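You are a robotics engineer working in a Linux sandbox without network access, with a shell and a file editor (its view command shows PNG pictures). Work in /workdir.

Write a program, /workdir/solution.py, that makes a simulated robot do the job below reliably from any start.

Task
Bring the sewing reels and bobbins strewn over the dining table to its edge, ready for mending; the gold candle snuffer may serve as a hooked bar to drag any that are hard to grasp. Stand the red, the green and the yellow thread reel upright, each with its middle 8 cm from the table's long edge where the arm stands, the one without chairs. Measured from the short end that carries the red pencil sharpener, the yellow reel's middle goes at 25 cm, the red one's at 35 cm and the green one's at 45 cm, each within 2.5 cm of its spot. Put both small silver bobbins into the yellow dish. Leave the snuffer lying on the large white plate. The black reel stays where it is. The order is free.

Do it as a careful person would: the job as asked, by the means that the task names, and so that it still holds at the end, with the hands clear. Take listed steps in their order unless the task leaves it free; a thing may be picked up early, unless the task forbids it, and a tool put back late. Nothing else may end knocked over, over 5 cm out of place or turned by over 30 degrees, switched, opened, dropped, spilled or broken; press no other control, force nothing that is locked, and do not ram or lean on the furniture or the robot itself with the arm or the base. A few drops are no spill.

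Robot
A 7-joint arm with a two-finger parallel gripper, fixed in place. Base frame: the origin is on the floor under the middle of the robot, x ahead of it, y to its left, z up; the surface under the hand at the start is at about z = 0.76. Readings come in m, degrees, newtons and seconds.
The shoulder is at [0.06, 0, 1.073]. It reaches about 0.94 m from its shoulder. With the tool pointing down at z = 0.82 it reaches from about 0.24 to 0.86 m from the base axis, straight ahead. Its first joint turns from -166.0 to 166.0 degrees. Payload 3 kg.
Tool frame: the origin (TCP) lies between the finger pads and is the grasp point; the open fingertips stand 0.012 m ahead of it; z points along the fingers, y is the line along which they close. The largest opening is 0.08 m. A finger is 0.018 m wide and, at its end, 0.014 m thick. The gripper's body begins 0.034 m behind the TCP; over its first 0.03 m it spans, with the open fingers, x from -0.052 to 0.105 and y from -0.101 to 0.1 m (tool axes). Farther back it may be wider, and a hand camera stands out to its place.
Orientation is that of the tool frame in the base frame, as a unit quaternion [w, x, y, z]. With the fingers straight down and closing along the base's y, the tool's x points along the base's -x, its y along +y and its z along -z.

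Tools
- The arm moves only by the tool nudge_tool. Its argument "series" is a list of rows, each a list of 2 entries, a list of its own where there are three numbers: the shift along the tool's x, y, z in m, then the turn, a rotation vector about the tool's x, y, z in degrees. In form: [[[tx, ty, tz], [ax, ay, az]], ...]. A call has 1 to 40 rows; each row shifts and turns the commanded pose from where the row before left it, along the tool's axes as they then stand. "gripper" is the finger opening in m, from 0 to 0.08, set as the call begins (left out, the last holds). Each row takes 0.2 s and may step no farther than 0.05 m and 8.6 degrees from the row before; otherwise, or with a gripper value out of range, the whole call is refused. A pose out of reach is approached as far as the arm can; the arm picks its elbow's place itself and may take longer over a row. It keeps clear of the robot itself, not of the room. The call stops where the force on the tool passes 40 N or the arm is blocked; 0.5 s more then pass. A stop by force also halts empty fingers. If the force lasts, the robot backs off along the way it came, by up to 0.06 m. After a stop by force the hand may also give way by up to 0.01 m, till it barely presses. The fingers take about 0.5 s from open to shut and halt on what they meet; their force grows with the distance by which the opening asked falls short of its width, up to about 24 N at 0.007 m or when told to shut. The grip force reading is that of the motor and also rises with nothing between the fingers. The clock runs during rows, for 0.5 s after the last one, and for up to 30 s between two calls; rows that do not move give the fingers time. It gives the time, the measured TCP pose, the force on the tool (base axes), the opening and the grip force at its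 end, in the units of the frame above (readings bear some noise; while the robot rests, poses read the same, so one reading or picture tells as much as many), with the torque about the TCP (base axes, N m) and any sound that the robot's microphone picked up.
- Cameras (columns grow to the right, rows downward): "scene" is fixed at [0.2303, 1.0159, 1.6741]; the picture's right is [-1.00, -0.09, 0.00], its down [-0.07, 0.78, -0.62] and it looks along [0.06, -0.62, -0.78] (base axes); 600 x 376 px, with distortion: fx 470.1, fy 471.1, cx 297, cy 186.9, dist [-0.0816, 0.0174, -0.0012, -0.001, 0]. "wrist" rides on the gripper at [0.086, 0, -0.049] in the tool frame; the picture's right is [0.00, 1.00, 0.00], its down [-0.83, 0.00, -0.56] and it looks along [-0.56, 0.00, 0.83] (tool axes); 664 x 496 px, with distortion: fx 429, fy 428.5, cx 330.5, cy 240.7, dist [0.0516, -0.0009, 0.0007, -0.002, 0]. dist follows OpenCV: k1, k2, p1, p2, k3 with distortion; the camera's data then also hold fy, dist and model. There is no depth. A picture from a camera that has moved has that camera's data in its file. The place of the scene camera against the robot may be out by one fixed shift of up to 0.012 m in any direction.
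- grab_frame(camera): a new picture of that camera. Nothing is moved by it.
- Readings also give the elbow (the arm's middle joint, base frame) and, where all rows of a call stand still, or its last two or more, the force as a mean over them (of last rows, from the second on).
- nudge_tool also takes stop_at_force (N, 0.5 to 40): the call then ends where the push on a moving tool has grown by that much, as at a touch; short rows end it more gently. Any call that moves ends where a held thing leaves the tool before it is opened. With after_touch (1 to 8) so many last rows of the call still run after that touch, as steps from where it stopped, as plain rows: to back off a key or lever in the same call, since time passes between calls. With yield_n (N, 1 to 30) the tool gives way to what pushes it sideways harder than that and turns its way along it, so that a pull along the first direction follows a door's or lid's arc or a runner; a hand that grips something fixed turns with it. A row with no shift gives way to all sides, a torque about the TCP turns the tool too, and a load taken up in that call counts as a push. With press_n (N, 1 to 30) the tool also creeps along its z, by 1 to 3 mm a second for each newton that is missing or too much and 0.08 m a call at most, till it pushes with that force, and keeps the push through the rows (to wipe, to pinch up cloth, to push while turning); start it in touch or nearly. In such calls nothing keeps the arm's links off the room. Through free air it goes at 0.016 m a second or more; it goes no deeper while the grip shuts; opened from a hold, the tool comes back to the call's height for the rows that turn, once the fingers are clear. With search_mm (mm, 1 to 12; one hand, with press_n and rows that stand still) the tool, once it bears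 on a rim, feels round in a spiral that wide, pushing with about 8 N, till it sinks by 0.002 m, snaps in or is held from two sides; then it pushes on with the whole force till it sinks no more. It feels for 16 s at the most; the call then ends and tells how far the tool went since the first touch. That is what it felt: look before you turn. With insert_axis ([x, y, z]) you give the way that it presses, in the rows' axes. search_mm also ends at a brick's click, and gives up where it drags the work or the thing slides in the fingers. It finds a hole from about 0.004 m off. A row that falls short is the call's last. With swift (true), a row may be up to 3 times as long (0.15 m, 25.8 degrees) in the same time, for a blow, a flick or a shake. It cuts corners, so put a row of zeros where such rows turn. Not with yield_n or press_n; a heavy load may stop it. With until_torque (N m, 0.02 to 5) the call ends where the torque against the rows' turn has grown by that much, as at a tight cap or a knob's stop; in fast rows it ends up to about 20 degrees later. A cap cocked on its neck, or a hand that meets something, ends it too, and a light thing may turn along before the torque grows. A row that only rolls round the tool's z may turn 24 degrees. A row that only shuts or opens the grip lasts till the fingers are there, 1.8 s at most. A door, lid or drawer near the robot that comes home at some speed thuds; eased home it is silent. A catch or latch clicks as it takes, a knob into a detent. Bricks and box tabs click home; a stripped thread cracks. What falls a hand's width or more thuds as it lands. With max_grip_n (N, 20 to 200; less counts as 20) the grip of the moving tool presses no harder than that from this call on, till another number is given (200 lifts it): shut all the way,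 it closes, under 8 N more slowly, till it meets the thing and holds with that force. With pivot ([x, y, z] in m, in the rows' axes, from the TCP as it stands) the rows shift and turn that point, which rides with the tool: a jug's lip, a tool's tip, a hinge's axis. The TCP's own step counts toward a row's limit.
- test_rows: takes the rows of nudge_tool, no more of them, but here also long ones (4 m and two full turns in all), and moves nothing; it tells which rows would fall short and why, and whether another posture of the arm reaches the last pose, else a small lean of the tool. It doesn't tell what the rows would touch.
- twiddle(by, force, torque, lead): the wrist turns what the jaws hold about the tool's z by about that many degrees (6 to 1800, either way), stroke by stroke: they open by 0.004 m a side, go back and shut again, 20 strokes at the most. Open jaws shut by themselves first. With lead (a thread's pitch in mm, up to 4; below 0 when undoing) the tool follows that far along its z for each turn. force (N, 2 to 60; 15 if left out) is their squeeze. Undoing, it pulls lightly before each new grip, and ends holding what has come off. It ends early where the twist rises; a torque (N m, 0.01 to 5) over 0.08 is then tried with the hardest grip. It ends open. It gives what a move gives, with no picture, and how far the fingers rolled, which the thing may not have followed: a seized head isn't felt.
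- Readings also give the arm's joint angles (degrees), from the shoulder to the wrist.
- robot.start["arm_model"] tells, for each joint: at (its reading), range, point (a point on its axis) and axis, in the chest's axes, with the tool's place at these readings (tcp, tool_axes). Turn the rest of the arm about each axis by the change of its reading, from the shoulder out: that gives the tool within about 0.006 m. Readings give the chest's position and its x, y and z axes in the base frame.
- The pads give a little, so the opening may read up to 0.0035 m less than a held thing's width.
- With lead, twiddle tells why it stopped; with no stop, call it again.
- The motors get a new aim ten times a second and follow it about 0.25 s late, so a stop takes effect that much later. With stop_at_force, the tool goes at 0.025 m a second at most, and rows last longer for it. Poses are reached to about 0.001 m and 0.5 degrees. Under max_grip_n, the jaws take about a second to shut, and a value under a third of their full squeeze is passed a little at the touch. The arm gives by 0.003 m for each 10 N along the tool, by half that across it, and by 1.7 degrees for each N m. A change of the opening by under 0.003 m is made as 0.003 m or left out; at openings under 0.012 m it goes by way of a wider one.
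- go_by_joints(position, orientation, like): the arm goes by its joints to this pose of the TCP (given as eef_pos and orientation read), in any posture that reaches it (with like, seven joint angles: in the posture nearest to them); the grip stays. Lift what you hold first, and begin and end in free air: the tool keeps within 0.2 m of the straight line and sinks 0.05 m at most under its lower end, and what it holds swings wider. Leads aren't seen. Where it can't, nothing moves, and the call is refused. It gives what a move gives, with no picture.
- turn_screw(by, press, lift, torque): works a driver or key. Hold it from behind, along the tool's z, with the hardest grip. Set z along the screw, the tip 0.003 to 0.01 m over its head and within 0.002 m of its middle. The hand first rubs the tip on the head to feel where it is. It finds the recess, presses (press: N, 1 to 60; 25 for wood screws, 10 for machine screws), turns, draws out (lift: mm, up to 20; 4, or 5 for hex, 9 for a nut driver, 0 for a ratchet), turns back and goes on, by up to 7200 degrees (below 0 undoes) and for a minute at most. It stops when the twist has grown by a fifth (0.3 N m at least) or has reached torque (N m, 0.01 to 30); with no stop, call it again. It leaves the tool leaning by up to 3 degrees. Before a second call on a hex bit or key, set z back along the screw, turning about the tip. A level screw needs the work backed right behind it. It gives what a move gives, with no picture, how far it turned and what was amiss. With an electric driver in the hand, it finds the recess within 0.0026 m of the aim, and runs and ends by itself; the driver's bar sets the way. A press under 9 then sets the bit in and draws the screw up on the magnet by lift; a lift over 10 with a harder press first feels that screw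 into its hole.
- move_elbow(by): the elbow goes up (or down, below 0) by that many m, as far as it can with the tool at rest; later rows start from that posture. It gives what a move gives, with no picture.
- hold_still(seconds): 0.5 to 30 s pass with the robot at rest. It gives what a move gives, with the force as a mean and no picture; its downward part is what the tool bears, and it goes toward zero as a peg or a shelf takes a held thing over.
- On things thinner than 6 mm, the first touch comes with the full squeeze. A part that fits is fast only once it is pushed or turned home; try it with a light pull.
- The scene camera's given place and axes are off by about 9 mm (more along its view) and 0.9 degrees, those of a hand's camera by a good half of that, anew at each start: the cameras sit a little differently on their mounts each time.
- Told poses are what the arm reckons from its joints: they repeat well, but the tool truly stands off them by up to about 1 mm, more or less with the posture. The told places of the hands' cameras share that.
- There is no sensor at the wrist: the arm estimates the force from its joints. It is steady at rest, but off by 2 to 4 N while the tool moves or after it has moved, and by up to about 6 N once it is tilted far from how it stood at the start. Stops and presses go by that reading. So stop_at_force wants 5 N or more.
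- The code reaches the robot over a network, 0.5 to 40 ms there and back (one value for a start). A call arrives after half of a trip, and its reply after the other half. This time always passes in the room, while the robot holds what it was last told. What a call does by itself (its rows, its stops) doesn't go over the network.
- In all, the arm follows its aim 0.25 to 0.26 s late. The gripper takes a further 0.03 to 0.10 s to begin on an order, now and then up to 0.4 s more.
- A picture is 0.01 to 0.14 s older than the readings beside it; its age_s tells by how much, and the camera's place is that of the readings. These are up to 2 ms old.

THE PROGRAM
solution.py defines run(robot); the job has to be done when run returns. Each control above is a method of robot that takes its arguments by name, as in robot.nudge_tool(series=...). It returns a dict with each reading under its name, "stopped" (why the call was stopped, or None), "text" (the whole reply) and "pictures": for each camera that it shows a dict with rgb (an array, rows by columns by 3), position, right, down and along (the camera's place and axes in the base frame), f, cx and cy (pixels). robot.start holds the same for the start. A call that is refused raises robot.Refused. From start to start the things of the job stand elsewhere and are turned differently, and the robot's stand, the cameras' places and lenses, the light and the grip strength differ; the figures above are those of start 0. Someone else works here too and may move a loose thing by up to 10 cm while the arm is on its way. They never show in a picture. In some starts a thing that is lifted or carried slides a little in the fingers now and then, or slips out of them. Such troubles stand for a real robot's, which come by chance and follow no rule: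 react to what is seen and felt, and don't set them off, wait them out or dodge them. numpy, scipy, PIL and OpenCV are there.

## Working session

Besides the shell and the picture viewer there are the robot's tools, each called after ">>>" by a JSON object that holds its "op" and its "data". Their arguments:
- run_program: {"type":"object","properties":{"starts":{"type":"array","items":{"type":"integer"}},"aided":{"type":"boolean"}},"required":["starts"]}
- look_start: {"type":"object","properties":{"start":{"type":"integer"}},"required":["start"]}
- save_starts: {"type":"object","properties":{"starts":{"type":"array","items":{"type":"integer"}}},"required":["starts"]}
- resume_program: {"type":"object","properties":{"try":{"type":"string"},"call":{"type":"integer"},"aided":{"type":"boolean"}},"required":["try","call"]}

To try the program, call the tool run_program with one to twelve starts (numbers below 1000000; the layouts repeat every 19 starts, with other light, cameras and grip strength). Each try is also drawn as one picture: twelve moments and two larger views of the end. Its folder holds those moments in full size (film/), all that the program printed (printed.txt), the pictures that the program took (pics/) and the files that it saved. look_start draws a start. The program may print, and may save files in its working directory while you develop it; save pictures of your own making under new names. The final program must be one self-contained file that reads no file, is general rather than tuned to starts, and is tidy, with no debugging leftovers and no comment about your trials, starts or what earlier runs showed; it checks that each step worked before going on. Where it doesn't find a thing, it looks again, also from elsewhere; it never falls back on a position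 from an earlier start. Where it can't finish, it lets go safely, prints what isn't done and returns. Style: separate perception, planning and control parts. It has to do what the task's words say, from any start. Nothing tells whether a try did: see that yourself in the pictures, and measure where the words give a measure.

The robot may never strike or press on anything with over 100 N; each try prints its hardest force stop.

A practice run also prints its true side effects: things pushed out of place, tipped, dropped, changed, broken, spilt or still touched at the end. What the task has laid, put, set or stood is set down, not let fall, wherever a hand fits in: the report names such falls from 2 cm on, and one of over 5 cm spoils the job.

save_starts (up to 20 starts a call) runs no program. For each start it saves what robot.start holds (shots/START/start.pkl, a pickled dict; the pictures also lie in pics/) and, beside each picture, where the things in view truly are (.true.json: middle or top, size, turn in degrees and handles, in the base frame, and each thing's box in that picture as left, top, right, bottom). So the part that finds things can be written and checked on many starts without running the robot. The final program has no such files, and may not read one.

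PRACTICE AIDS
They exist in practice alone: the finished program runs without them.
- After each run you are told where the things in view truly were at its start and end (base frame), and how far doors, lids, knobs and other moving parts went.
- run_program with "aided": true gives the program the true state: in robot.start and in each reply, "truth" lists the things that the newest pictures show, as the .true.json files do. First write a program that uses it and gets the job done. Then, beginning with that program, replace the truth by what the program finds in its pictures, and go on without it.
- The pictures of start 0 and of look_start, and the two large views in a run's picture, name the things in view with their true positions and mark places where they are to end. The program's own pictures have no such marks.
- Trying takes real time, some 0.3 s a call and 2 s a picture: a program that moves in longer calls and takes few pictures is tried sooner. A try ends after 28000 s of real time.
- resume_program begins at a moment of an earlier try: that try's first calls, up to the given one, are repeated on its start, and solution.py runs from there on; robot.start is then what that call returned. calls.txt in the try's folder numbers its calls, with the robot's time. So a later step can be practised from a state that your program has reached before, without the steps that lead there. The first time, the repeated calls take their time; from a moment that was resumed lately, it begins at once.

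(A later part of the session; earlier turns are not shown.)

>>> {"op": "run_program", "data": {"starts": [19]}}

```text
start 19: the program ran to its end; ended at 592 s after 426 calls; force stops 0; side effects: none; picture: runs/009_start19/film.png
truly, at the start (base frame, m): reel of thread middle [0.504, 0.412, 0.78], turned -41.0 degrees; front of the dining table top [0.135, 0.631, 0.76], turned -38.0 degrees; reel of thread middle [0.485, 0.322, 0.78], turned -52.0 degrees; reel of thread middle [0.415, 0.449, 0.78], turned -74.0 degrees; bobbin middle [0.335, 0.535, 0.766], turned -49.0 degrees; sweet dish middle [0.326, 0.382, 0.778], turned 125.0 degrees; bobbin middle [0.713, 0.118, 0.766], turned -166.0 degrees; candle snuffer middle [0.56, 0.588, 0.774], turned -138.0 degrees; side plate middle [0.118, 0.616, 0.77], turned -157.0 degrees
truly, at the end (base frame, m): reel of thread middle [0.652, 0.164, 0.78], turned -68.0 degrees; front of the dining table top [0.135, 0.631, 0.76], turned -38.0 degrees; reel of thread middle [0.574, 0.225, 0.78], turned -66.0 degrees; reel of thread middle [0.496, 0.288, 0.78], turned -92.0 degrees; bobbin middle [0.333, 0.391, 0.77], turned -56.0 degrees; sweet dish middle [0.326, 0.382, 0.778], turned 126.0 degrees; bobbin middle [0.319, 0.371, 0.77], turned -110.0 degrees; candle snuffer middle [0.12, 0.636, 0.792], turned -100.0 degrees; side plate middle [0.118, 0.616, 0.77], turned -157.0 degrees; calculator equals key middle [0.196, 0.834, 0.776], slid to -0.0 (shut 0.0, open 0.002); calculator back key middle [0.174, 0.852, 0.776], slid to -0.0 (shut 0.0, open 0.002); tv remote one key middle [0.273, 0.788, 0.778], slid to -0.0 (shut 0.0, open 0.002); tv remote two key middle [0.282, 0.779, 0.778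], slid to -0.0 (shut 0.0, open 0.002); tv remote three key middle [0.291, 0.769, 0.778], slid to -0.0 (shut 0.0, open 0.002); calculator zero key middle [0.152, 0.869, 0.776], slid to -0.0 (shut 0.0, open 0.002); calculator plus key middle [0.213, 0.855, 0.776], slid to -0.0 (shut 0.0, open 0.002)
truly, parts that move: tv remote three key slides from 0 (shut) to 2 (open) mm: -0 at the start, -0 to -0 on the way, -0 at the end; tv remote two key slides from 0 (shut) to 2 (open) mm: -0 at the start, -0 to -0 on the way, -0 at the end; tv remote one key slides from 0 (shut) to 2 (open) mm: -0 at the start, -0 to -0 on the way, -0 at the end; calculator equals key slides from 0 (shut) to 2 (open) mm: -0 at the start, -0 to -0 on the way, -0 at the end; calculator back key slides from 0 (shut) to 2 (open) mm: -0 at the start, -0 to -0 on the way, -0 at the end; tv remote channel down key slides from 0 (shut) to 2 (open) mm: -0 at the start, -0 to -0 on the way, -0 at the end; calculator zero key slides from 0 (shut) to 2 (open) mm: -0 at the start, -0 to -0 on the way, -0 at the end; calculator clear key slides from 0 (shut) to 2 (open) mm: -0 at the start, -0 to -0 on the way, -0 at the end
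Done: the reels stand on their spots, the bobbins are in the dish, the snuffer is on the plate.
```

```bash
cd /workdir && wc -l src/*.py && cut -c1-190 runs/009_start19/dbg.txt | grep -v "^ *[0-9.]* pic" | head -90; tail -3 runs/009_start19/dbg.txt | cut -c1-600
```

```text
   99 src/a_head.py
  653 src/b_perception.py
  331 src/c_planning.py
  107 src/d_control.py
  283 src/e_job.py
 1473 total
  35.5    calibrate_mount [ 0.001 -0.002  0.008  0.007  0.003 -0.006] 0.4s
  68.0    dish_contents 0 [0. 0. 0.] 0.0s
  70.2    plan_spool_grasp Grasp(Pose([0.333 0.531 0.776] yaw63 tw0 p0 r0 st0.517) gap0.047 s0.000) 0.0s
  79.3       nudge_tool  z0.7762 goal0.7765 gap 0.047 j3 1.2
  80.6       nudge_tool  z0.7763 goal0.7765 gap 0.019 j3 1.1
  80.6    plan_dish_drop Pose([0.331 0.389 0.796] yaw55 tw0 p0 r0 st0.392) 0.0s
  80.6    plan_carry path7 z0.841 mid[0.332 0.46  0.841] 0.0s
  86.9       nudge_tool  z0.7965 goal0.7965 gap 0.019 j3 -1.7
  93.4    dish_contents 1 [0.006 0.008 0.   ] 0.0s
  97.0    plan_spool_grasp Grasp(Pose([0.717 0.119 0.776] yaw10 tw0 p0 r0 st0.586) gap0.047 s0.000) 0.0s
 106.3       nudge_tool  z0.7758 goal0.7765 gap 0.0468 j3 0.0
 107.6       nudge_tool  z0.7760 goal0.7765 gap 0.0192 j3 0.0
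 107.6    plan_dish_drop Pose([0.323 0.377 0.796] yaw55 tw0 p0 r0 st0.377) 0.0s
 107.6    plan_carry path20 z0.841 mid[0.51  0.254 0.841] 0.1s
 116.9       nudge_tool  z0.7963 goal0.7965 gap 0.0188 j3 14.9
 124.6    dish_contents 2 [-0.002 -0.001  0.   ] 0.0s
 127.7    plan_spool_grasp Grasp(Pose([0.503 0.412 0.788] yaw43 tw0 p0 r0 st0.523) gap0.052 s0.000) 0.0s
 137.1       nudge_tool  z0.7873 goal0.7880 gap 0.052 j3 1.1
 138.4       nudge_tool  z0.7873 goal0.7880 gap 0.0228 j3 1.1
 138.4    plan_reel_stand Pose([0.653 0.164 0.788] yaw15 tw0 p0 r0 st0.533) 0.1s
 138.4    plan_carry path13 z0.816 mid[0.579 0.288 0.816] 0.0s
 145.0       nudge_tool touch z0.7872 goal0.7800 gap 0.0228 j3 -7.0
 154.4    plan_spool_grasp Grasp(Pose([0.485 0.322 0.788] yaw37 tw0 p0 r0 st0.452) gap0.052 s0.000) 0.0s
 163.1       nudge_tool  z0.7881 goal0.7880 gap 0.0518 j3 1.8
 164.4       nudge_tool  z0.7881 goal0.7880 gap 0.023 j3 1.8
 164.4    plan_reel_stand Pose([0.575 0.226 0.788] yaw24 tw0 p0 r0 st0.480) 0.1s
 164.4    plan_carry path7 z0.816 mid[0.53  0.274 0.816] 0.0s
 169.7       nudge_tool touch z0.7879 goal0.7800 gap 0.023 j3 -2.8
 177.9    plan_spool_grasp Grasp(Pose([0.416 0.449 0.788] yaw52 tw0 p0 r0 st0.490) gap0.052 s0.000) 0.0s
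 187.7       nudge_tool  z0.7877 goal0.7880 gap 0.052 j3 1.5
 189.0       nudge_tool  z0.7878 goal0.7880 gap 0.0228 j3 1.5
 189.0    plan_reel_stand Pose([0.496 0.288 0.788] yaw33 tw0 p0 r0 st0.441) 0.1s
 189.0    plan_carry path9 z0.816 mid[0.456 0.368 0.816] 0.0s
 194.7       nudge_tool touch z0.7875 goal0.7800 gap 0.0228 j3 -3.9
 210.9       go_by_joints  z0.9986 goal0.9989 gap 0.08 j3 25.9
 218.9    triangulate_snuffer [  0.561   0.589 222.6     0.      0.   ] 0.1s
 218.9    plan_snuffer_grasp Grasp(Pose([0.589 0.615 0.776] yaw403 tw-7 p-15 r0 st0.682) gap0.031 s-0.040) 0.4s
 224.1    shows_snuffer_at True 0.0s
 226.6    shows_snuffer_at True 0.0s
 229.8       nudge_tool  z0.7761 goal0.7759 gap 0.0316 j3 0.2
 231.1       nudge_tool  z0.7762 goal0.7759 gap 0.0148 j3 0.2
 231.1    plan_snuffer_rest Pose([0.128 0.676 0.794] yaw80 tw-4 p-18 r0 st0.541) 0.0s
 231.1    plan_carry path20 z0.833 mid[0.346 0.647 0.833] 0.1s
 240.7       nudge_tool touch z0.7948 goal0.7836 gap 0.0148 j3 4.5
 253.1    triangulate_snuffer [  0.12    0.618 -99.956   0.017   0.028] 0.1s
 253.1    plan_snuffer_grasp Grasp(Pose([0.127 0.658 0.79 ] yaw80 tw-4 p0 r0 st0.578) gap0.031 s-0.040) 0.4s
 258.6    shows_snuffer_at True 0.0s
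 260.8    shows_snuffer_at True 0.0s
 263.7       nudge_tool  z0.7903 goal0.7903 gap 0.0312 j3 0.3
 265.0       nudge_tool  z0.7901 goal0.7903 gap 0.0026 j3 0.3
 265.0 TROUBLE the fingers did not close on it [0.1276, 0.6579, 0.7901] [83.8, 42.3, 0.3, 100.2, -0.7, 37.4, 4.7] 0.0026 ['do', 'pursue', 'lay_snuffer', 'pick_snuffer', 'take', 'grip']
 278.6    triangulate_snuffer [   0.12     0.613 -100.075    0.018    0.05 ] 0.1s
 278.6    plan_snuffer_grasp Grasp(Pose([0.118 0.603 0.792] yaw80 tw-5 p0 r0 st0.523) gap0.019 s0.010) 0.5s
 284.3    shows_snuffer_at False 0.0s
 294.4    triangulate_snuffer [  0.12    0.614 -99.844   0.018   0.05 ] 0.1s
 294.4    plan_snuffer_grasp Grasp(Pose([0.118 0.604 0.792] yaw80 tw-4 p0 r0 st0.524) gap0.019 s0.010) 0.3s
 299.6    shows_snuffer_at False 0.0s
 309.9    triangulate_snuffer [  0.12    0.613 -99.663   0.018   0.052] 0.1s
 309.9    plan_snuffer_grasp Grasp(Pose([0.118 0.603 0.793] yaw80 tw-4 p0 r0 st0.523) gap0.019 s0.010) 0.4s
 315.5    shows_snuffer_at False 0.0s
 325.3    triangulate_snuffer [  0.12    0.614 -99.974   0.018   0.046] 0.1s
 325.3    plan_snuffer_grasp Grasp(Pose([0.118 0.604 0.792] yaw80 tw-4 p0 r0 st0.524) gap0.019 s0.010) 0.4s
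 330.8    shows_snuffer_at False 0.0s
 340.6    triangulate_snuffer [   0.123    0.628 -101.054    0.018   -0.034] 0.1s
 344.1    dish_contents 2 [-0.002 -0.001  0.   ] 0.0s
 354.3       go_by_joints  z0.9985 goal0.9989 gap 0.0796 j3 26.8
 360.3    triangulate_snuffer [  0.12    0.613 -99.798   0.018   0.044] 0.1s
 360.3    plan_snuffer_grasp Grasp(Pose([0.118 0.603 0.792] yaw80 tw-4 p0 r0 st0.523) gap0.019 s0.010) 0.4s
 365.8    shows_snuffer_at False 0.0s
 375.6    triangulate_snuffer [  0.12    0.611 -99.983   0.018   0.052] 0.1s
 375.6    plan_snuffer_grasp Grasp(Pose([0.118 0.602 0.793] yaw80 tw-4 p0 r0 st0.521) gap0.019 s0.010) 0.4s
 381.0    shows_snuffer_at False 0.0s
 390.6    triangulate_snuffer [  0.121   0.619 -99.96    0.017   0.028] 0.1s
 390.6    plan_snuffer_grasp Grasp(Pose([0.128 0.658 0.79 ] yaw80 tw-4 p0 r0 st0.578) gap0.031 s-0.040) 0.4s
 396.2    shows_snuffer_at True 0.0s
 398.5    shows_snuffer_at True 0.0s
 401.5       nudge_tool  z0.7902 goal0.7903 gap 0.0312 j3 -0.4
 402.8       nudge_tool  z0.7902 goal0.7903 gap 0.0026 j3 -0.4
 402.8 TROUBLE the fingers did not close on it [0.1272, 0.6579, 0.7902] [84.6, 42.3, -0.4, 100.0, 0.4, 37.8, 3.9] 0.0026 ['do', 'pursue', 'lay_snuffer', 'pick_snuffer', 'take', 'grip']
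 416.1    triangulate_snuffer [  0.12    0.614 -99.681   0.018   0.046] 0.1s
 416.1    plan_snuffer_grasp Grasp(Pose([0.118 0.604 0.792] yaw80 tw-4 p0 r0 st0.523) gap0.019 s0.010) 0.3s
 421.6    shows_snuffer_at False 0.0s
 431.4    triangulate_snuffer [   0.119    0.613 -100.13     0.017    0.044] 0.1s
 431.4    plan_snuffer_grasp Grasp(Pose([0.113 0.579 0.793] yaw80 tw-5 p0 r0 st0.498) gap0.019 s0.035) 0.3s
 436.8    shows_snuffer_at True 0.0s
 438.4    shows_snuffer_at True 0.0s
 441.4       nudge_tool  z0.7925 goal0.7927 gap 0.0192 j3 2.8
 442.7       nudge_tool  z0.7926 goal0.7927 gap 0.0028 j3 2.8
 442.7    plan_snuffer_rest Pose([0.116 0.604 0.787] yaw80 tw-5 p-6 r0 st0.505) 0.0s
 442.7    plan_carry path3 z0.827 mid[0.115 0.592 0.827] 0.0s
 592.0    triangulate_snuffer [   0.121    0.636 -100.175    0.019   -0.016] 0.2s
 592.0 table Table(origin=array([ 0.8  , -0.054,  0.76 ]), along=array([-0.784,  0.62 ,  0.   ]), inward=array([0.62 , 0.784, 0.   ])) spots {'yellow': array([0.653, 0.164, 0.76 ]), 'red': array([0.575, 0.226, 0.76 ]), 'green': array([0.496, 0.288, 0.76 ])}
 592.0 end dish[0.327 0.383]/2.5 plate[0.117 0.615]/2.5 yellow[0.652 0.164]/2.5 red[0.573 0.225]/2.5 green[0.496 0.288]/2.5 snuffer[0.125 0.619]@261/2.5 pics 134
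```

View /workdir/runs/009_start19/film.png

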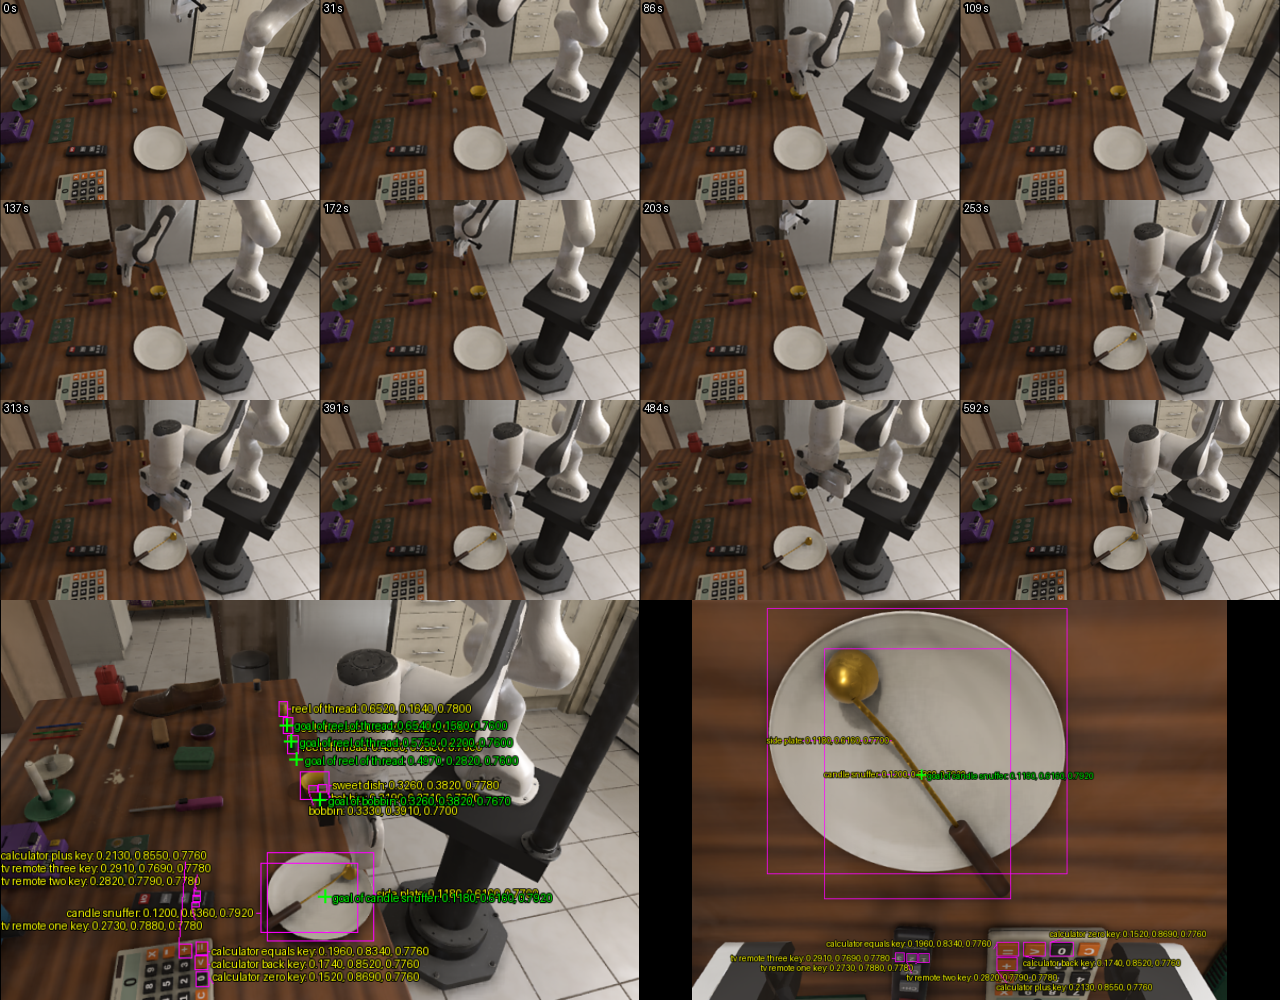

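```bash
cd /workdir && cat src/a_head.py src/b_perception.py
```

```text
"""Lay out the sewing things at the edge of the dining table.

Perception finds the table and the things in the hand camera's pictures, planning chooses
views, grasps and ways, control moves the arm, and the job ties these together.
Lengths are in m, angles in degrees, places in the base frame.
"""
import math
from contextlib import suppress
from dataclasses import dataclass, replace
from functools import cached_property, partial
from itertools import product

import cv2
import numpy as np
from scipy.optimize import least_squares
from scipy.spatial.transform import Rotation

# The job: each reel's distance from the sharpener's end and from the long edge.
SPOTS = {"yellow": 0.25, "red": 0.35, "green": 0.45}
SPOT_INSET = 0.08
SPOT_TOLERANCE = 0.015
KINDS = (*SPOTS, "bobbin", "dish", "plate", "snuffer")
NAMES = {kind: f"{kind} reel" if kind in SPOTS else kind for kind in KINDS}

# The things. Heights count from the table top.
TABLE_Z = 0.76
DISH_RADIUS, DISH_HEIGHT, DISH_FLOOR = 0.0392, 0.036, 0.004
PLATE_RADIUS, PLATE_HEIGHT = 0.099, 0.02
VESSELS = {"dish": (DISH_RADIUS, DISH_HEIGHT), "plate": (PLATE_RADIUS, PLATE_HEIGHT)}
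HANDLE_RADIUS, ROD_RADIUS, BELL_RADIUS = 0.0075, 0.00175, 0.014
# The snuffer's stations count from its middle towards the bell.
HANDLE_END, ROD_START, ROD_BEND, ROD_END, BELL_AT = -0.109, -0.029, 0.047, 0.081, 0.090
ROD_RISE = ([ROD_START, ROD_BEND, ROD_END], [0.0003, 0.002, 0.0145])


@dataclass(frozen=True)
class Spool:
    """The shape of a reel or a bobbin: two flanges and a barrel."""
    radius: float
    length: float
    barrel: float
    flange: float


REEL = Spool(0.013, 0.040, 0.0115, 0.003)
BOBBIN = Spool(0.0105, 0.012, 0.004, 0.001)

# The hand, in tool axes.
FINGER_TIP, FINGER_WIDTH, FINGER_THICKNESS, BODY_FRONT = 0.0125, 0.018, 0.014, -0.034
MAX_GAP = 0.08
CAMERA_AT, CAMERA_ALONG = np.array([0.086, 0.0, -0.049]), np.array([-0.562, 0.0, 0.827])

UP = np.array([0.0, 0.0, 1.0])


class Trouble(Exception):
    """A step has not gone as planned."""


class NotFound(Trouble):
    """A thing is not to be seen from anywhere."""


def shape_of(kind):
    return BOBBIN if kind == "bobbin" else REEL


def heading(angle):
    """The level unit vector that points this many degrees from the base's x."""
    angle = np.radians(angle)
    return np.stack([np.cos(angle), np.sin(angle), np.zeros_like(angle)], axis=-1)


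def bearing(vector):
    return math.degrees(math.atan2(vector[1], vector[0]))


def wrap(angle, lowest=-180.0):
    return (angle - lowest) % 360.0 + lowest


def unit(vector):
    return vector / np.maximum(np.linalg.norm(vector, axis=-1, keepdims=True), 1e-9)


def apart(a, b):
    """The distance between two places as seen from above."""
    return math.hypot(a[0] - b[0], a[1] - b[1])


def at_height(place, height):
    return np.array([place[0], place[1], TABLE_Z + height])


def square_grid(reach, step):
    ticks = np.arange(-math.ceil(reach / step), math.ceil(reach / step) + 1) * step
    return np.stack(np.meshgrid(ticks, ticks), axis=-1).reshape(-1, 2)


# ======================================================================================
# Perception
# ======================================================================================

# Ranges of log brightness, greenness and warmth, in pictures balanced on the table's wood.
COLOURS = {
    "red": ((-1.3, 1.2), (-1.0, -0.21), (0.3, 1.4)),
    "green": ((-1.3, 1.2), (0.22, 1.3), (-0.3, 0.45)),
    "yellow": ((-0.8, 1.2), (0.205, 0.95), (0.48, 1.5)),
    "black": ((-1.3, 0.15), (-0.14, 0.16), (-0.3, 0.42)),
    "tan": ((-0.15, 1.0), (0.05, 0.25), (0.4, 1.0)),
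    "silver": ((-0.35, 2.0), (-0.13, 0.17), (-0.3, 0.42)),
    "plate": ((0.3, 2.0), (-0.13, 0.17), (-0.3, 0.38)),
    "gold": ((-1.0, 2.0), (0.35, 1.35), (0.95, 2.6)),
    "handle": ((-1.6, -0.15), (-0.2, 0.16), (0.05, 0.85)),
    "dish": ((-1.5, 2.0), (0.62, 3.0), (1.05, 4.0)),
    "sharpener": ((-1.0, 1.0), (-2.0, -0.55), (0.7, 2.4)),
    "wood": ((-0.42, 0.45), (-0.12, 0.09), (0.56, 1.15)),
    "brown": ((-1.6, 0.8), (-0.2, 0.2), (0.4, 1.4)),
    "floor": ((-0.6, 2.5), (-0.17, 0.2), (-0.4, 0.33)),
}


def likeness(features, colour):
    """How well features fit a colour, from 0 to 1; NaN where nothing is seen."""
    low, high = np.array(COLOURS[colour], np.float32).T
    inside = np.minimum(features - low, high - features) / np.float32([0.2, 0.06, 0.1])
    return np.clip(np.minimum(np.minimum(inside[..., 0], inside[..., 1]), inside[..., 2]) + 0.5, 0, 1)


def share(values, axis=-1):
    """The mean, with unseen samples counting as zero."""
    return np.nan_to_num(values).mean(axis=axis)


def seen_mean(values, least_seen=0.25):
    """The mean of the seen samples; NaN where too small a part of them is seen."""
    seen = np.isfinite(values).sum(axis=-1)
    return np.where(seen > least_seen * values.shape[-1], np.nansum(values, axis=-1) / np.maximum(seen, 1), np.nan)


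def disc(diameter):
    size = 2 * int(diameter / 2) + 1
    return cv2.getStructuringElement(cv2.MORPH_ELLIPSE, (size, size))


def outward_normals(curve):
    """Unit normals of a convex curve of pixels, pointing away from its middle."""
    normals = unit(np.gradient(curve, axis=0)[:, ::-1] * [1, -1])
    return normals if np.sum(normals * (curve - curve.mean(axis=0))) > 0 else -normals


class View:
    """A picture with its camera. `mount` is the camera's shift and turn off its told place."""

    def __init__(self, picture, mount=None, gap=None):
        self.mount = np.zeros(6) if mount is None else mount
        self.told_origin = np.array(picture["position"], float)
        self.told_axes = np.array([picture["right"], picture["down"], picture["along"]], float).T
        self.focal = np.array([picture["f"], picture.get("fy", picture["f"])], float)
        self.principal = np.array([picture["cx"], picture["cy"]], float)
        self.distortion = np.array(picture.get("dist", np.zeros(5)), float)
        hidden = self.finger_mask(picture["rgb"].shape[:2], gap)
        self.features = self.balanced_features(picture["rgb"], hidden)

    def finger_mask(self, shape, gap):
        """The pixels that the fingers may cover at this opening."""
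        mask = np.zeros(shape, np.uint8)
        if gap is None:
            return mask > 0
        axes = np.array([[0.0, 1.0, 0.0], np.cross(CAMERA_ALONG, [0.0, 1.0, 0.0]), CAMERA_ALONG])
        for side in (-1, 1):
            for low, high in (((FINGER_TIP, 0.0), (-0.006, 0.003)), ((-0.006, 0.003), (-0.02, 0.02))):
                corners = np.array([(x * FINGER_WIDTH / 2, side * (gap / 2 + y), z)
                                    for z, flare in (low, high) for x in (-1, 1)
                                    for y in (-0.001, FINGER_THICKNESS + flare)])
                pixels = self.pixels_of((corners - CAMERA_AT) @ axes.T)
                cv2.fillConvexPoly(mask, cv2.convexHull(pixels.astype(np.int32)), 1)
        return cv2.dilate(mask, np.ones((55, 55), np.uint8)) > 0

    @staticmethod
    def balanced_features(rgb, hidden):
        logs = np.log(cv2.GaussianBlur(np.asarray(rgb, np.float32), (0, 0), 0.8) + 5)
        features = logs @ np.float32([[0.4, -1, 1], [0.45, 2, 0], [0.15, -1, -1]])
        wood = features[(features[..., 2] > 0.5) & (np.abs(features[..., 1]) < 0.22) & ~hidden]
        if len(wood) < 2000:
            wood = np.float32([[np.median(features[..., 0]) - 0.5, 0.0, 0.85]])
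        features -= [np.median(wood[:, 0]), np.median(wood[:, 1]), np.percentile(wood[:, 2], 70) - 0.85]
        features[hidden] = np.nan
        return features

    @property
    def origin(self):
        return self.told_origin + self.told_axes @ self.mount[:3]

    @property
    def axes(self):
        return self.told_axes @ cv2.Rodrigues(self.mount[3:])[0]

    def pixels_of(self, local):
        depth = np.where(local[..., 2] > 0.01, local[..., 2], 0.01)
        x, y = np.clip(local[..., 0] / depth, -2, 2), np.clip(local[..., 1] / depth, -2, 2)
        k1, k2, p1, p2, k3 = self.distortion
        r2 = x * x + y * y
        gain = 1 + r2 * (k1 + r2 * (k2 + r2 * k3))
        bent = np.stack([x * gain + 2 * p1 * x * y + p2 * (r2 + 2 * x * x),
                         y * gain + p1 * (r2 + 2 * y * y) + 2 * p2 * x * y], axis=-1)
        return bent * self.focal + self.principal

    def project(self, points, mount=None):
        mount = self.mount if mount is None else mount
        told = (points - self.told_origin) @ self.told_axes
        return self.pixels_of((told - mount[:3]) @ cv2.Rodrigues(mount[3:])[0])

    def on_level(self, pixels, height):
        """Where the rays through these pixels meet the level at this height over the table."""
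        pixels = np.asarray(pixels, float)
        matrix = np.array([[self.focal[0], 0, self.principal[0]], [0, self.focal[1], self.principal[1]], [0, 0, 1]])
        flat = cv2.undistortPoints(pixels.reshape(-1, 1, 2), matrix, self.distortion).reshape(-1, 2)
        rays = np.column_stack([flat, np.ones(len(flat))]) @ self.axes.T
        reach = (TABLE_Z + height - self.origin[2]) / np.minimum(rays[:, 2:], -0.02)
        return (self.origin + reach * rays).reshape(*pixels.shape[:-1], 3)

    def depth_of(self, points):
        return (points - self.origin) @ self.axes[:, 2]

    def scale_at(self, points):
        """Pixels per metre at these places."""
        return self.focal[0] / np.maximum(self.depth_of(points), 0.02)

    def sample(self, pixels):
        pixels = np.asarray(pixels, np.float32)
        rows = pixels.reshape(-1, pixels.shape[-2] if pixels.ndim > 1 else 1, 2)
        values = cv2.remap(self.features, rows, None, cv2.INTER_LINEAR, borderValue=(math.nan,) * 3)
        return values.reshape(*pixels.shape[:-1], 3)

    def colour_at(self, points, colour):
        return likeness(self.sample(self.project(points)), colour)

    def mask(self, colour):
        return (np.nan_to_num(likeness(self.features, colour)) > 0.5).astype(np.uint8)

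    def shows(self, point, radius=0.0):
        ring = point + radius * heading(np.arange(0.0, 360.0, 30.0))
        return bool(np.isfinite(self.sample(self.project(ring))).all())

    def edge_strength(self, pixels, normals, spread):
        """The contrast across an outline at each of its pixels, from 0 to 1."""
        step = self.sample(pixels + spread * normals) - self.sample(pixels - spread * normals)
        return np.tanh(np.sqrt((step * step) @ np.float32([1.0, 1.0, 0.5])) / 0.3)

    def blobs(self, mask, height, smallest, largest):
        """The middles, on the given level, of a mask's patches with an area in this range."""
        _, _, stats, middles = cv2.connectedComponentsWithStats(mask)
        found = []
        for pixel_count, middle in zip(stats[1:, cv2.CC_STAT_AREA], middles[1:]):
            if pixel_count >= 20:
                place = self.on_level(middle, height)
                if smallest < pixel_count / self.scale_at(place) ** 2 < largest:
                    found.append(place)
        return found


@dataclass(frozen=True)
class Table:
    """A frame on the table top: along the long edge by the arm, and inwards from it."""
    origin: np.ndarray
    along: np.ndarray
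    inward: np.ndarray

    def place(self, along, inward):
        return self.origin + along * self.along + inward * self.inward

    def coordinates(self, points):
        return (points - self.origin) @ self.along, (points - self.origin) @ self.inward


def border_points(view):
    """Places where wood borders on floor, each with the level direction into the wood."""
    floor = cv2.morphologyEx(view.mask("floor"), cv2.MORPH_CLOSE, disc(7))
    floor = cv2.morphologyEx(floor, cv2.MORPH_OPEN, disc(15))
    rows, columns = np.nonzero(cv2.dilate(floor, disc(3)) > floor)
    if not len(rows):
        return np.zeros((0, 3)), np.zeros((0, 3))
    soft = cv2.GaussianBlur(floor.astype(np.float32), (0, 0), 4)
    into = -unit(np.stack([slope[rows, columns] for slope in np.gradient(soft)[::-1]], axis=-1))
    pixels = np.column_stack([columns, rows]).astype(float)
    wooden = share(likeness(view.sample(pixels[:, None] + into[:, None] * [[5], [10], [16], [24]]), "brown"))
    places = view.on_level(pixels, 0.0)
    tangents = unit(view.on_level(pixels + into[:, ::-1] * [1, -1], 0.0) - places)
    normals = np.cross(UP, tangents)
    normals *= np.sign(np.sum(normals * (view.on_level(pixels + into, 0.0) - places), axis=1, keepdims=True))
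    keep = (wooden > 0.7) & (np.linalg.norm(places - view.origin, axis=1) < 3 * (view.origin[2] - TABLE_Z))
    return places[keep], normals[keep]


def densest(values, width):
    """Which values lie in the fullest window of this width."""
    if not len(values):
        return np.zeros(0, bool)
    ordered = np.sort(values)
    first = ordered[np.argmax(np.searchsorted(ordered, ordered + width) - np.arange(len(ordered)))]
    return (values >= first) & (values <= first + width)


def find_long_edge(views, stand):
    """The edge that has the arm's stand outside it, as a Table with its origin opposite the stand."""
    if not views:
        return None
    places, normals = (np.vstack(part) for part in zip(*map(border_points, views)))
    best = np.zeros((0, 3))
    for inward in heading(np.arange(0.0, 360.0, 1.0)):
        depth = (places - stand) @ inward
        facing = (normals @ inward > 0.95) & (depth > 0.1) & (depth < 0.8)
        line = places[facing][densest(depth[facing], 0.02)]
        if len(line) > len(best):
            best = line
    if len(best) < 100:
        return None
    dx, dy, x, y = cv2.fitLine(best[:, :2].astype(np.float32), cv2.DIST_HUBER, 0.002, 1e-4, 1e-4).ravel()
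    inward, point = np.array([-dy, dx, 0.0], float), at_height((x, y), 0.0)
    depth = (point - stand) @ inward
    inward *= np.sign(depth)
    return Table(at_height(stand + abs(depth) * inward, 0.0), np.cross(UP, inward), inward)


def find_short_end(views, edge, side):
    """The Table that starts at the corner on one side (+1 left, -1 right), if that end is seen."""
    places, normals = (np.vstack(part) for part in zip(*map(border_points, views)))
    along, inward = edge.coordinates(places)
    facing = (normals @ edge.along * side < -0.95) & (inward > 0.01) & (inward < 0.45)
    line = densest(along[facing], 0.02)
    if len(np.unique(np.round(inward[facing][line], 2))) < 17:
        return None
    return Table(edge.place(np.median(along[facing][line]), 0.0), -side * edge.along, edge.inward)


def shows_sharpener(view, table):
    """Whether a bulky red thing stands at the short end where this Table starts."""
    red = cv2.morphologyEx(view.mask("sharpener"), cv2.MORPH_OPEN, disc(7))
    places = [table.coordinates(place) for place in view.blobs(red, 0.05, 0.0012, 0.04)]
    return any(-0.08 < along < 0.18 and 0.0 < inward < 1.2 for along, inward in places)


@dataclass(frozen=True)
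class Sighting:
    """A thing found in a view. `lying` is the heading of a spool that lies on its side."""
    kind: str
< truncated lines 349-472 >
...= np.nan_to_num(seen_mean(inside * (1.2 - outside), 0.8 * least_seen))
    if fits.max() < 0.4:
        return []
    place = places[np.argmax(fits)]
    for reach, step in ((0.016, 0.002), (0.002, 0.0003)):
        rim, scale = view.project(place + radius * ring), view.scale_at(place)
        shifts = square_grid(reach, step) @ np.eye(2, 3)
        spread = max(2.0, 0.001 * scale, step * scale)
        edges = view.edge_strength(view.project(place + shifts[:, None] + radius * ring), outward_normals(rim), spread)
        scores = np.nan_to_num(seen_mean(edges, least_seen))
        place = place + shifts[np.argmax(scores)]
    if scores.max() > 0.75 and vessel_fill(view, kind, place) > 0.6:
        return [Sighting(kind, view, view.project(place), height, float(scores.max()))]
    return []


def snuffer_axis(poses, stations):
    """Points on the snuffer's axis. A pose holds x, y, the heading, the lift and the slope."""
    x, y, angle, lift, slope = np.moveaxis(np.asarray(poses, float)[..., None], -2, 0)
    stations = np.asarray(stations, float)
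    height = TABLE_Z + HANDLE_RADIUS + lift + slope * stations + np.interp(stations, *ROD_RISE, left=0.0)
    angle = np.radians(angle)
    return np.stack([x + stations * np.cos(angle), y + stations * np.sin(angle), height], axis=-1)


def match_snuffer(view, poses):
    """For each pose, how well the view shows a thin gold rod that runs into a dull handle."""
    def contrasts(first, last, offsets):
        """The features in a stretch less those beside it, on both sides, for pairs of offsets."""
        points = snuffer_axis(poses, np.linspace(first, last, 12))
        pixels = view.project(points)
        across = unit(pixels[:, -1:] - pixels[:, :1])[..., ::-1] * [1, -1] * view.scale_at(points)[..., None]
        return np.hstack([view.sample(pixels + side * inside * across) - view.sample(pixels + side * beside * across)
                          for side in (-1, 1) for inside, beside in offsets])

    def start_of(station, colour):
        beyond = np.linspace(0.002, 0.018, 6)
        inside, outside = (view.colour_at(snuffer_axis(poses, station + side * beyond), colour) for side in (1, -1))
        return seen_mean(inside) - seen_mean(outside)

    greener = contrasts(ROD_START + 0.006, ROD_BEND - 0.004, [(0.0, 0.006), (0.0008, 0.003)])[..., 1]
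    warmer = contrasts(HANDLE_END + 0.004, ROD_START - 0.004, [(0.003, 0.012), (0.0057, 0.0093)])[..., 2]
    cues = np.column_stack([seen_mean(np.tanh(2.5 * greener)), np.abs(seen_mean(np.tanh(5 * warmer))),
                            start_of(ROD_START, "gold"), start_of(HANDLE_END, "handle")])
    weights = np.array([0.65, 0.2, 0.1, 0.05])
    return np.nan_to_num(cues) @ weights / np.maximum(np.isfinite(cues) @ weights, 0.2)


def fit_snuffer(views, pose, raised=False):
    """The best pose near a given one, and its score. Only a raised one may change lift and slope."""
    steps = [0.004, 0.001, 1.0] + [0.002, 0.02] * raised
    moves = np.array(list(product(*([0.0, -step, step] for step in steps)))) @ np.eye(len(steps), 5)
    for size in (2.5, 1.2, 0.6, 0.3):
        for _ in range(4):
            poses = pose + size * moves
            poses[:, :2] = pose[:2] + size * moves[:, :2] @ heading(pose[2] + np.array([0, 90]))[:, :2]
            scores = np.mean([match_snuffer(view, poses) for view in views], axis=0)
            best = np.argmax(scores - 0.001 * size * np.count_nonzero(moves, axis=1))
            pose = poses[best]
            if not best:
                break
    return pose, float(scores[best])


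def find_snuffer(view, wanted):
    """The snuffer, traced from each patch that may be its bell."""
    gold, found = cv2.morphologyEx(view.mask("gold"), cv2.MORPH_CLOSE, disc(5)), []
    thickness = 0.007 * view.scale_at(view.on_level(view.principal, 0.0))
    angles, offsets = (grid.ravel() for grid in np.meshgrid(np.arange(0, 360.0, 2), np.arange(-6, 7) * 0.003))
    for bell in view.blobs(cv2.morphologyEx(gold, cv2.MORPH_OPEN, disc(thickness)), 0.014, 0.00015, 0.0011):
        if not wanted(bell):
            continue
        middles = bell - BELL_AT * heading(angles) + offsets[:, None] * heading(angles + 90)
        poses = np.column_stack([middles[:, :2], angles, np.zeros((len(angles), 2))])
        in_view = np.isfinite(view.sample(view.project(snuffer_axis(poses, [ROD_START - 0.02, 0.02])))).all(axis=(1, 2))
        if in_view.any():
            pose, score = fit_snuffer([view], poses[in_view][np.argmax(match_snuffer(view, poses[in_view]))])
            middle, tip = snuffer_axis(pose, [0.0, BELL_AT])
            if score > 0.45 and apart(tip, bell) < 0.03:
                found.append(Sighting("snuffer", view, view.project(middle), middle[2] - TABLE_Z, score, pose[2]))
    return found


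def triangulate_snuffer(sighting, other_view):
    """The snuffer's pose from a sighting and a view from elsewhere, or None where these disagree."""
    views, flat = [sighting.view, other_view], np.array([*sighting.place[:2], sighting.lying, 0.0, 0.0])
    stations = np.array([ROD_START, ROD_BEND])
    points = snuffer_axis(flat, stations)
    rays = (sighting.view.origin - points) / (sighting.view.origin - points)[:, 2:]
    poses = []
    for lift, slope in product(np.arange(0.0, 0.045, 0.002), np.arange(-0.24, 0.25, 0.04)):
        start, bend = points + rays * (lift + slope * stations)[:, None]
        angle = bearing(bend - start)
        poses.append([*(start - ROD_START * heading(angle))[:2], angle, lift, slope])
    scores = sum(match_snuffer(view, poses) for view in views) - np.abs(poses) @ [0, 0, 0, 2.0, 0.3]
    raised, raised_score = fit_snuffer(views, np.array(poses[np.argmax(scores)]), raised=True)
    flat, flat_score = fit_snuffer(views, flat)
    pose = raised if raised_score > flat_score + 0.12 else flat
    return pose if min(match_snuffer(view, [pose])[0] for view in views) > 0.45 else None


def shows_snuffer_at(view, pose, station):
    """Whether the view shows this station of the snuffer where the pose has it."""
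    fitted, score = fit_snuffer([view], pose)
    shift = snuffer_axis(fitted, [station])[0] - snuffer_axis(pose, [station])[0]
    return score > 0.45 and abs(shift @ heading(pose[2] + 90)) < 0.004 and abs(shift @ heading(pose[2])) < 0.025


def dish_contents(view, dish):
    """How many bobbins a view from above shows in the dish, and their mean offset from its middle."""
    offsets = square_grid(0.028, 0.001) @ np.eye(2, 3)
    offsets = offsets[np.linalg.norm(offsets, axis=1) < 0.028]
    features = view.sample(view.project(at_height(dish, DISH_FLOOR + BOBBIN.length) + offsets))
    metal = (features[:, 1] < 0.45) & (features[:, 2] < 0.85)
    tops = metal.sum() * 1e-6 / (math.pi * BOBBIN.radius ** 2)
    count = int(tops > 0.3) + int(tops > 1.4)
    return count, offsets[metal].mean(axis=0) if count else np.zeros(3)



def calibrate_mount(sightings):
    """The hand camera's shift and turn on its mount that makes the sightings of each thing agree."""
    groups = []
    for sighting in sightings:
        same = [group for group in groups if group[0].kind == sighting.kind
                and apart(group[0].place, sighting.place) < 0.025]
        if same:
            same[0].append(sighting)
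        else:
            groups.append([sighting])
    groups = [group for group in groups if len(group) > 1]
    usual_error = np.array([0.003, 0.004, 0.008, 0.006, 0.006, 0.006])

    def misfits(values):
        mount, places = values[:6] * usual_error, values[6:].reshape(-1, 2) / 100
        pixels = [sighting.view.project(at_height(place, sighting.height), mount) - sighting.pixel
                  for place, group in zip(places, groups) for sighting in group]
        return np.concatenate([values[:6] / 2, *pixels])

    start = np.concatenate([np.zeros(6), *(100 * group[0].place[:2] for group in groups)])
    rough = least_squares(misfits, start, loss="soft_l1", f_scale=2.0)
    return least_squares(misfits, rough.x, loss="cauchy").x[:6] * usual_error


@dataclass(eq=False)
class Thing:
    """What is known of a thing of the job. `trust` grows with sightings and sinks with misses."""
    kind: str
    place: np.ndarray
    lying: float
    trust: float
    sighting: Sighting = None

    def seen_in(self, view):
        return self.sighting is not None and self.sighting.view is view

    def is_as(self, earlier, tolerance):
        """Whether the thing still stands or lies as it did."""
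        if self.lying is None or earlier.lying is None:
            return self.lying is earlier.lying and apart(self.place, earlier.place) < tolerance
        return apart(self.place, earlier.place) < tolerance and abs(wrap(2 * (self.lying - earlier.lying))) < 24

    def cylinders(self):
        """Upright cylinders that together hold the thing, as (middle, radius, height)."""
        if self.kind in VESSELS:
            return [(self.place, *VESSELS[self.kind])]
        if self.kind == "snuffer":
            parts = [(station, HANDLE_RADIUS + 0.002, 2 * HANDLE_RADIUS) for station in np.arange(-0.105, 0.08, 0.008)]
            parts.append((BELL_AT, BELL_RADIUS + 0.004, 2 * BELL_RADIUS))
        else:
            shape = shape_of(self.kind)
            if self.lying is None:
                return [(self.place, shape.radius, shape.length)]
            parts = [(part * shape.length, shape.radius, 2 * shape.radius) for part in (-0.3, 0.0, 0.3)]
        return [(self.place + station * heading(self.lying), radius, height) for station, radius, height in parts]


class Relief:
    """The greatest height that clutter may have over each cell of the table, carved out by views."""
    CELL = 0.004
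    LEVELS = np.array([0.0, 0.01, 0.02, 0.03, 0.04, 0.05, 0.065, 0.08, 0.1, 0.125, 0.16, 0.2])

    def __init__(self, table):
        inward, along = np.mgrid[0:0.88:self.CELL, 0:1.5:self.CELL]
        self.places = table.place(along[..., None], inward[..., None])
        self.heights = np.where(np.minimum(inward, along) < 0.015, 0.0, self.LEVELS[-1])

    def carve(self, view, things):
        """Lowers the relief to where the view looks through to bare table or to a known thing."""
        bare = cv2.morphologyEx(cv2.medianBlur(view.mask("wood"), 5), cv2.MORPH_OPEN, disc(15))
        ring = heading(np.arange(0.0, 360.0, 15.0))
        for middle, radius, height in (part for thing in things for part in thing.cylinders()):
            points = np.vstack([middle + (radius + 0.007) * ring + level * UP for level in (0.0, height)])
            if view.depth_of(points).min() > 0.03:
                cv2.fillConvexPoly(bare, cv2.convexHull(view.project(points).astype(np.int32)), 1)
        for level in self.LEVELS[:-1]:
            points = self.places + level * UP
            free = cv2.remap(bare, view.project(points).astype(np.float32), None, cv2.INTER_NEAREST) > 0
            self.heights[free & (self.heights > level) & (np.abs(view.depth_of(points) - 0.39) < 0.36)] = level


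class Ground:
    """The heights of all that stands on the table, for planning."""

    def __init__(self, table, relief, things):
        self.table = table
        # Carving overrates the height of broad things, so a likelier figure is used.
        self.heights = 0.7 * cv2.morphologyEx(relief.heights, cv2.MORPH_CLOSE, disc(5))
        for middle, radius, height in (part for thing in things for part in thing.cylinders()):
            cells = np.linalg.norm(relief.places - middle, axis=-1) < radius + Relief.CELL / 2
            self.heights[cells] = np.maximum(self.heights[cells], height)

    def depth_of(self, points):
        """How far points lie under the tops of things or of the table; below 0 where they are clear."""
        columns, rows = (np.rint(part / Relief.CELL).astype(int) for part in self.table.coordinates(points))
        inside = (rows >= 0) & (rows < self.heights.shape[0]) & (columns >= 0) & (columns < self.heights.shape[1])
        return TABLE_Z + self.heights[rows * inside, columns * inside] - points[..., 2]


def find_things(view, table, kinds):
    """The sightings of things of these kinds on the table, near enough to be told apart."""
    def wanted(places):
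        along, inward = table.coordinates(places)
        return (along > 0) & (inward > 0) & (inward < 0.9) & (np.linalg.norm(places - view.origin, axis=-1) < 0.65)

    found = []
    for kind in kinds:
        if kind == "snuffer":
            found += find_snuffer(view, wanted)
        else:
            found += (find_vessel if kind in VESSELS else find_spools)(view, kind, wanted)
    return found


class Scene:
    """The table and the things on it, kept up to date view by view."""

    def __init__(self, table):
        self.table, self.relief, self.things = table, Relief(table), []

    def absorb(self, view, kinds=KINDS):
        """Takes in what a view shows of things of these kinds."""
        for sighting in sorted(find_things(view, self.table, kinds), key=lambda sighting: -sighting.score):
            place, near = at_height(sighting.place, 0.0), 0.04 if sighting.kind == "snuffer" else 0.015
            known = [thing for thing in self.of_kind(sighting.kind) if apart(thing.place, place) < near]
            thing = known[0] if known else self.add(sighting.kind, place, sighting.lying, 0.0)
            if not thing.seen_in(view):
                thing.place, thing.lying, thing.sighting = place, sighting.lying, sighting
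                thing.trust = min(thing.trust + sighting.score, 2.5)
        for thing in self.things:
            if thing.kind in kinds and not thing.seen_in(view) and self.should_show(view, thing):
                thing.trust -= 0.3 / np.linalg.norm(view.origin - thing.place)
        self.things = [thing for thing in self.things if thing.trust > 0]

    def should_show(self, view, thing):
        sight = view.origin - thing.place
        if np.linalg.norm(sight) > 0.55 or (thing.kind in SPOTS and unit(sight)[2] > 0.95):
            return False
        return all(view.shows(at_height(middle, height / 2), radius + 0.012)
                   for middle, radius, height in thing.cylinders())

    def carve(self, view):
        if view.origin[2] > TABLE_Z + 0.2:
            self.relief.carve(view, self.things)

    def add(self, kind, place, lying=None, trust=1.0):
        self.things.append(Thing(kind, at_height(place, 0.0), lying, trust))
        return self.things[-1]

    def forget(self, *things):
        self.things = [thing for thing in self.things if thing not in things]

    def of_kind(self, kind):
        """The things that may be of this kind, the likeliest first."""
        return sorted((thing for thing in self.things if thing.kind == kind), key=lambda thing: -thing.trust)

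    def seen_in(self, view, kind):
        return next((thing for thing in self.of_kind(kind) if thing.seen_in(view)), None)

    def ground(self, *left_out):
        return Ground(self.table, self.relief, [thing for thing in self.things if thing not in left_out])
```

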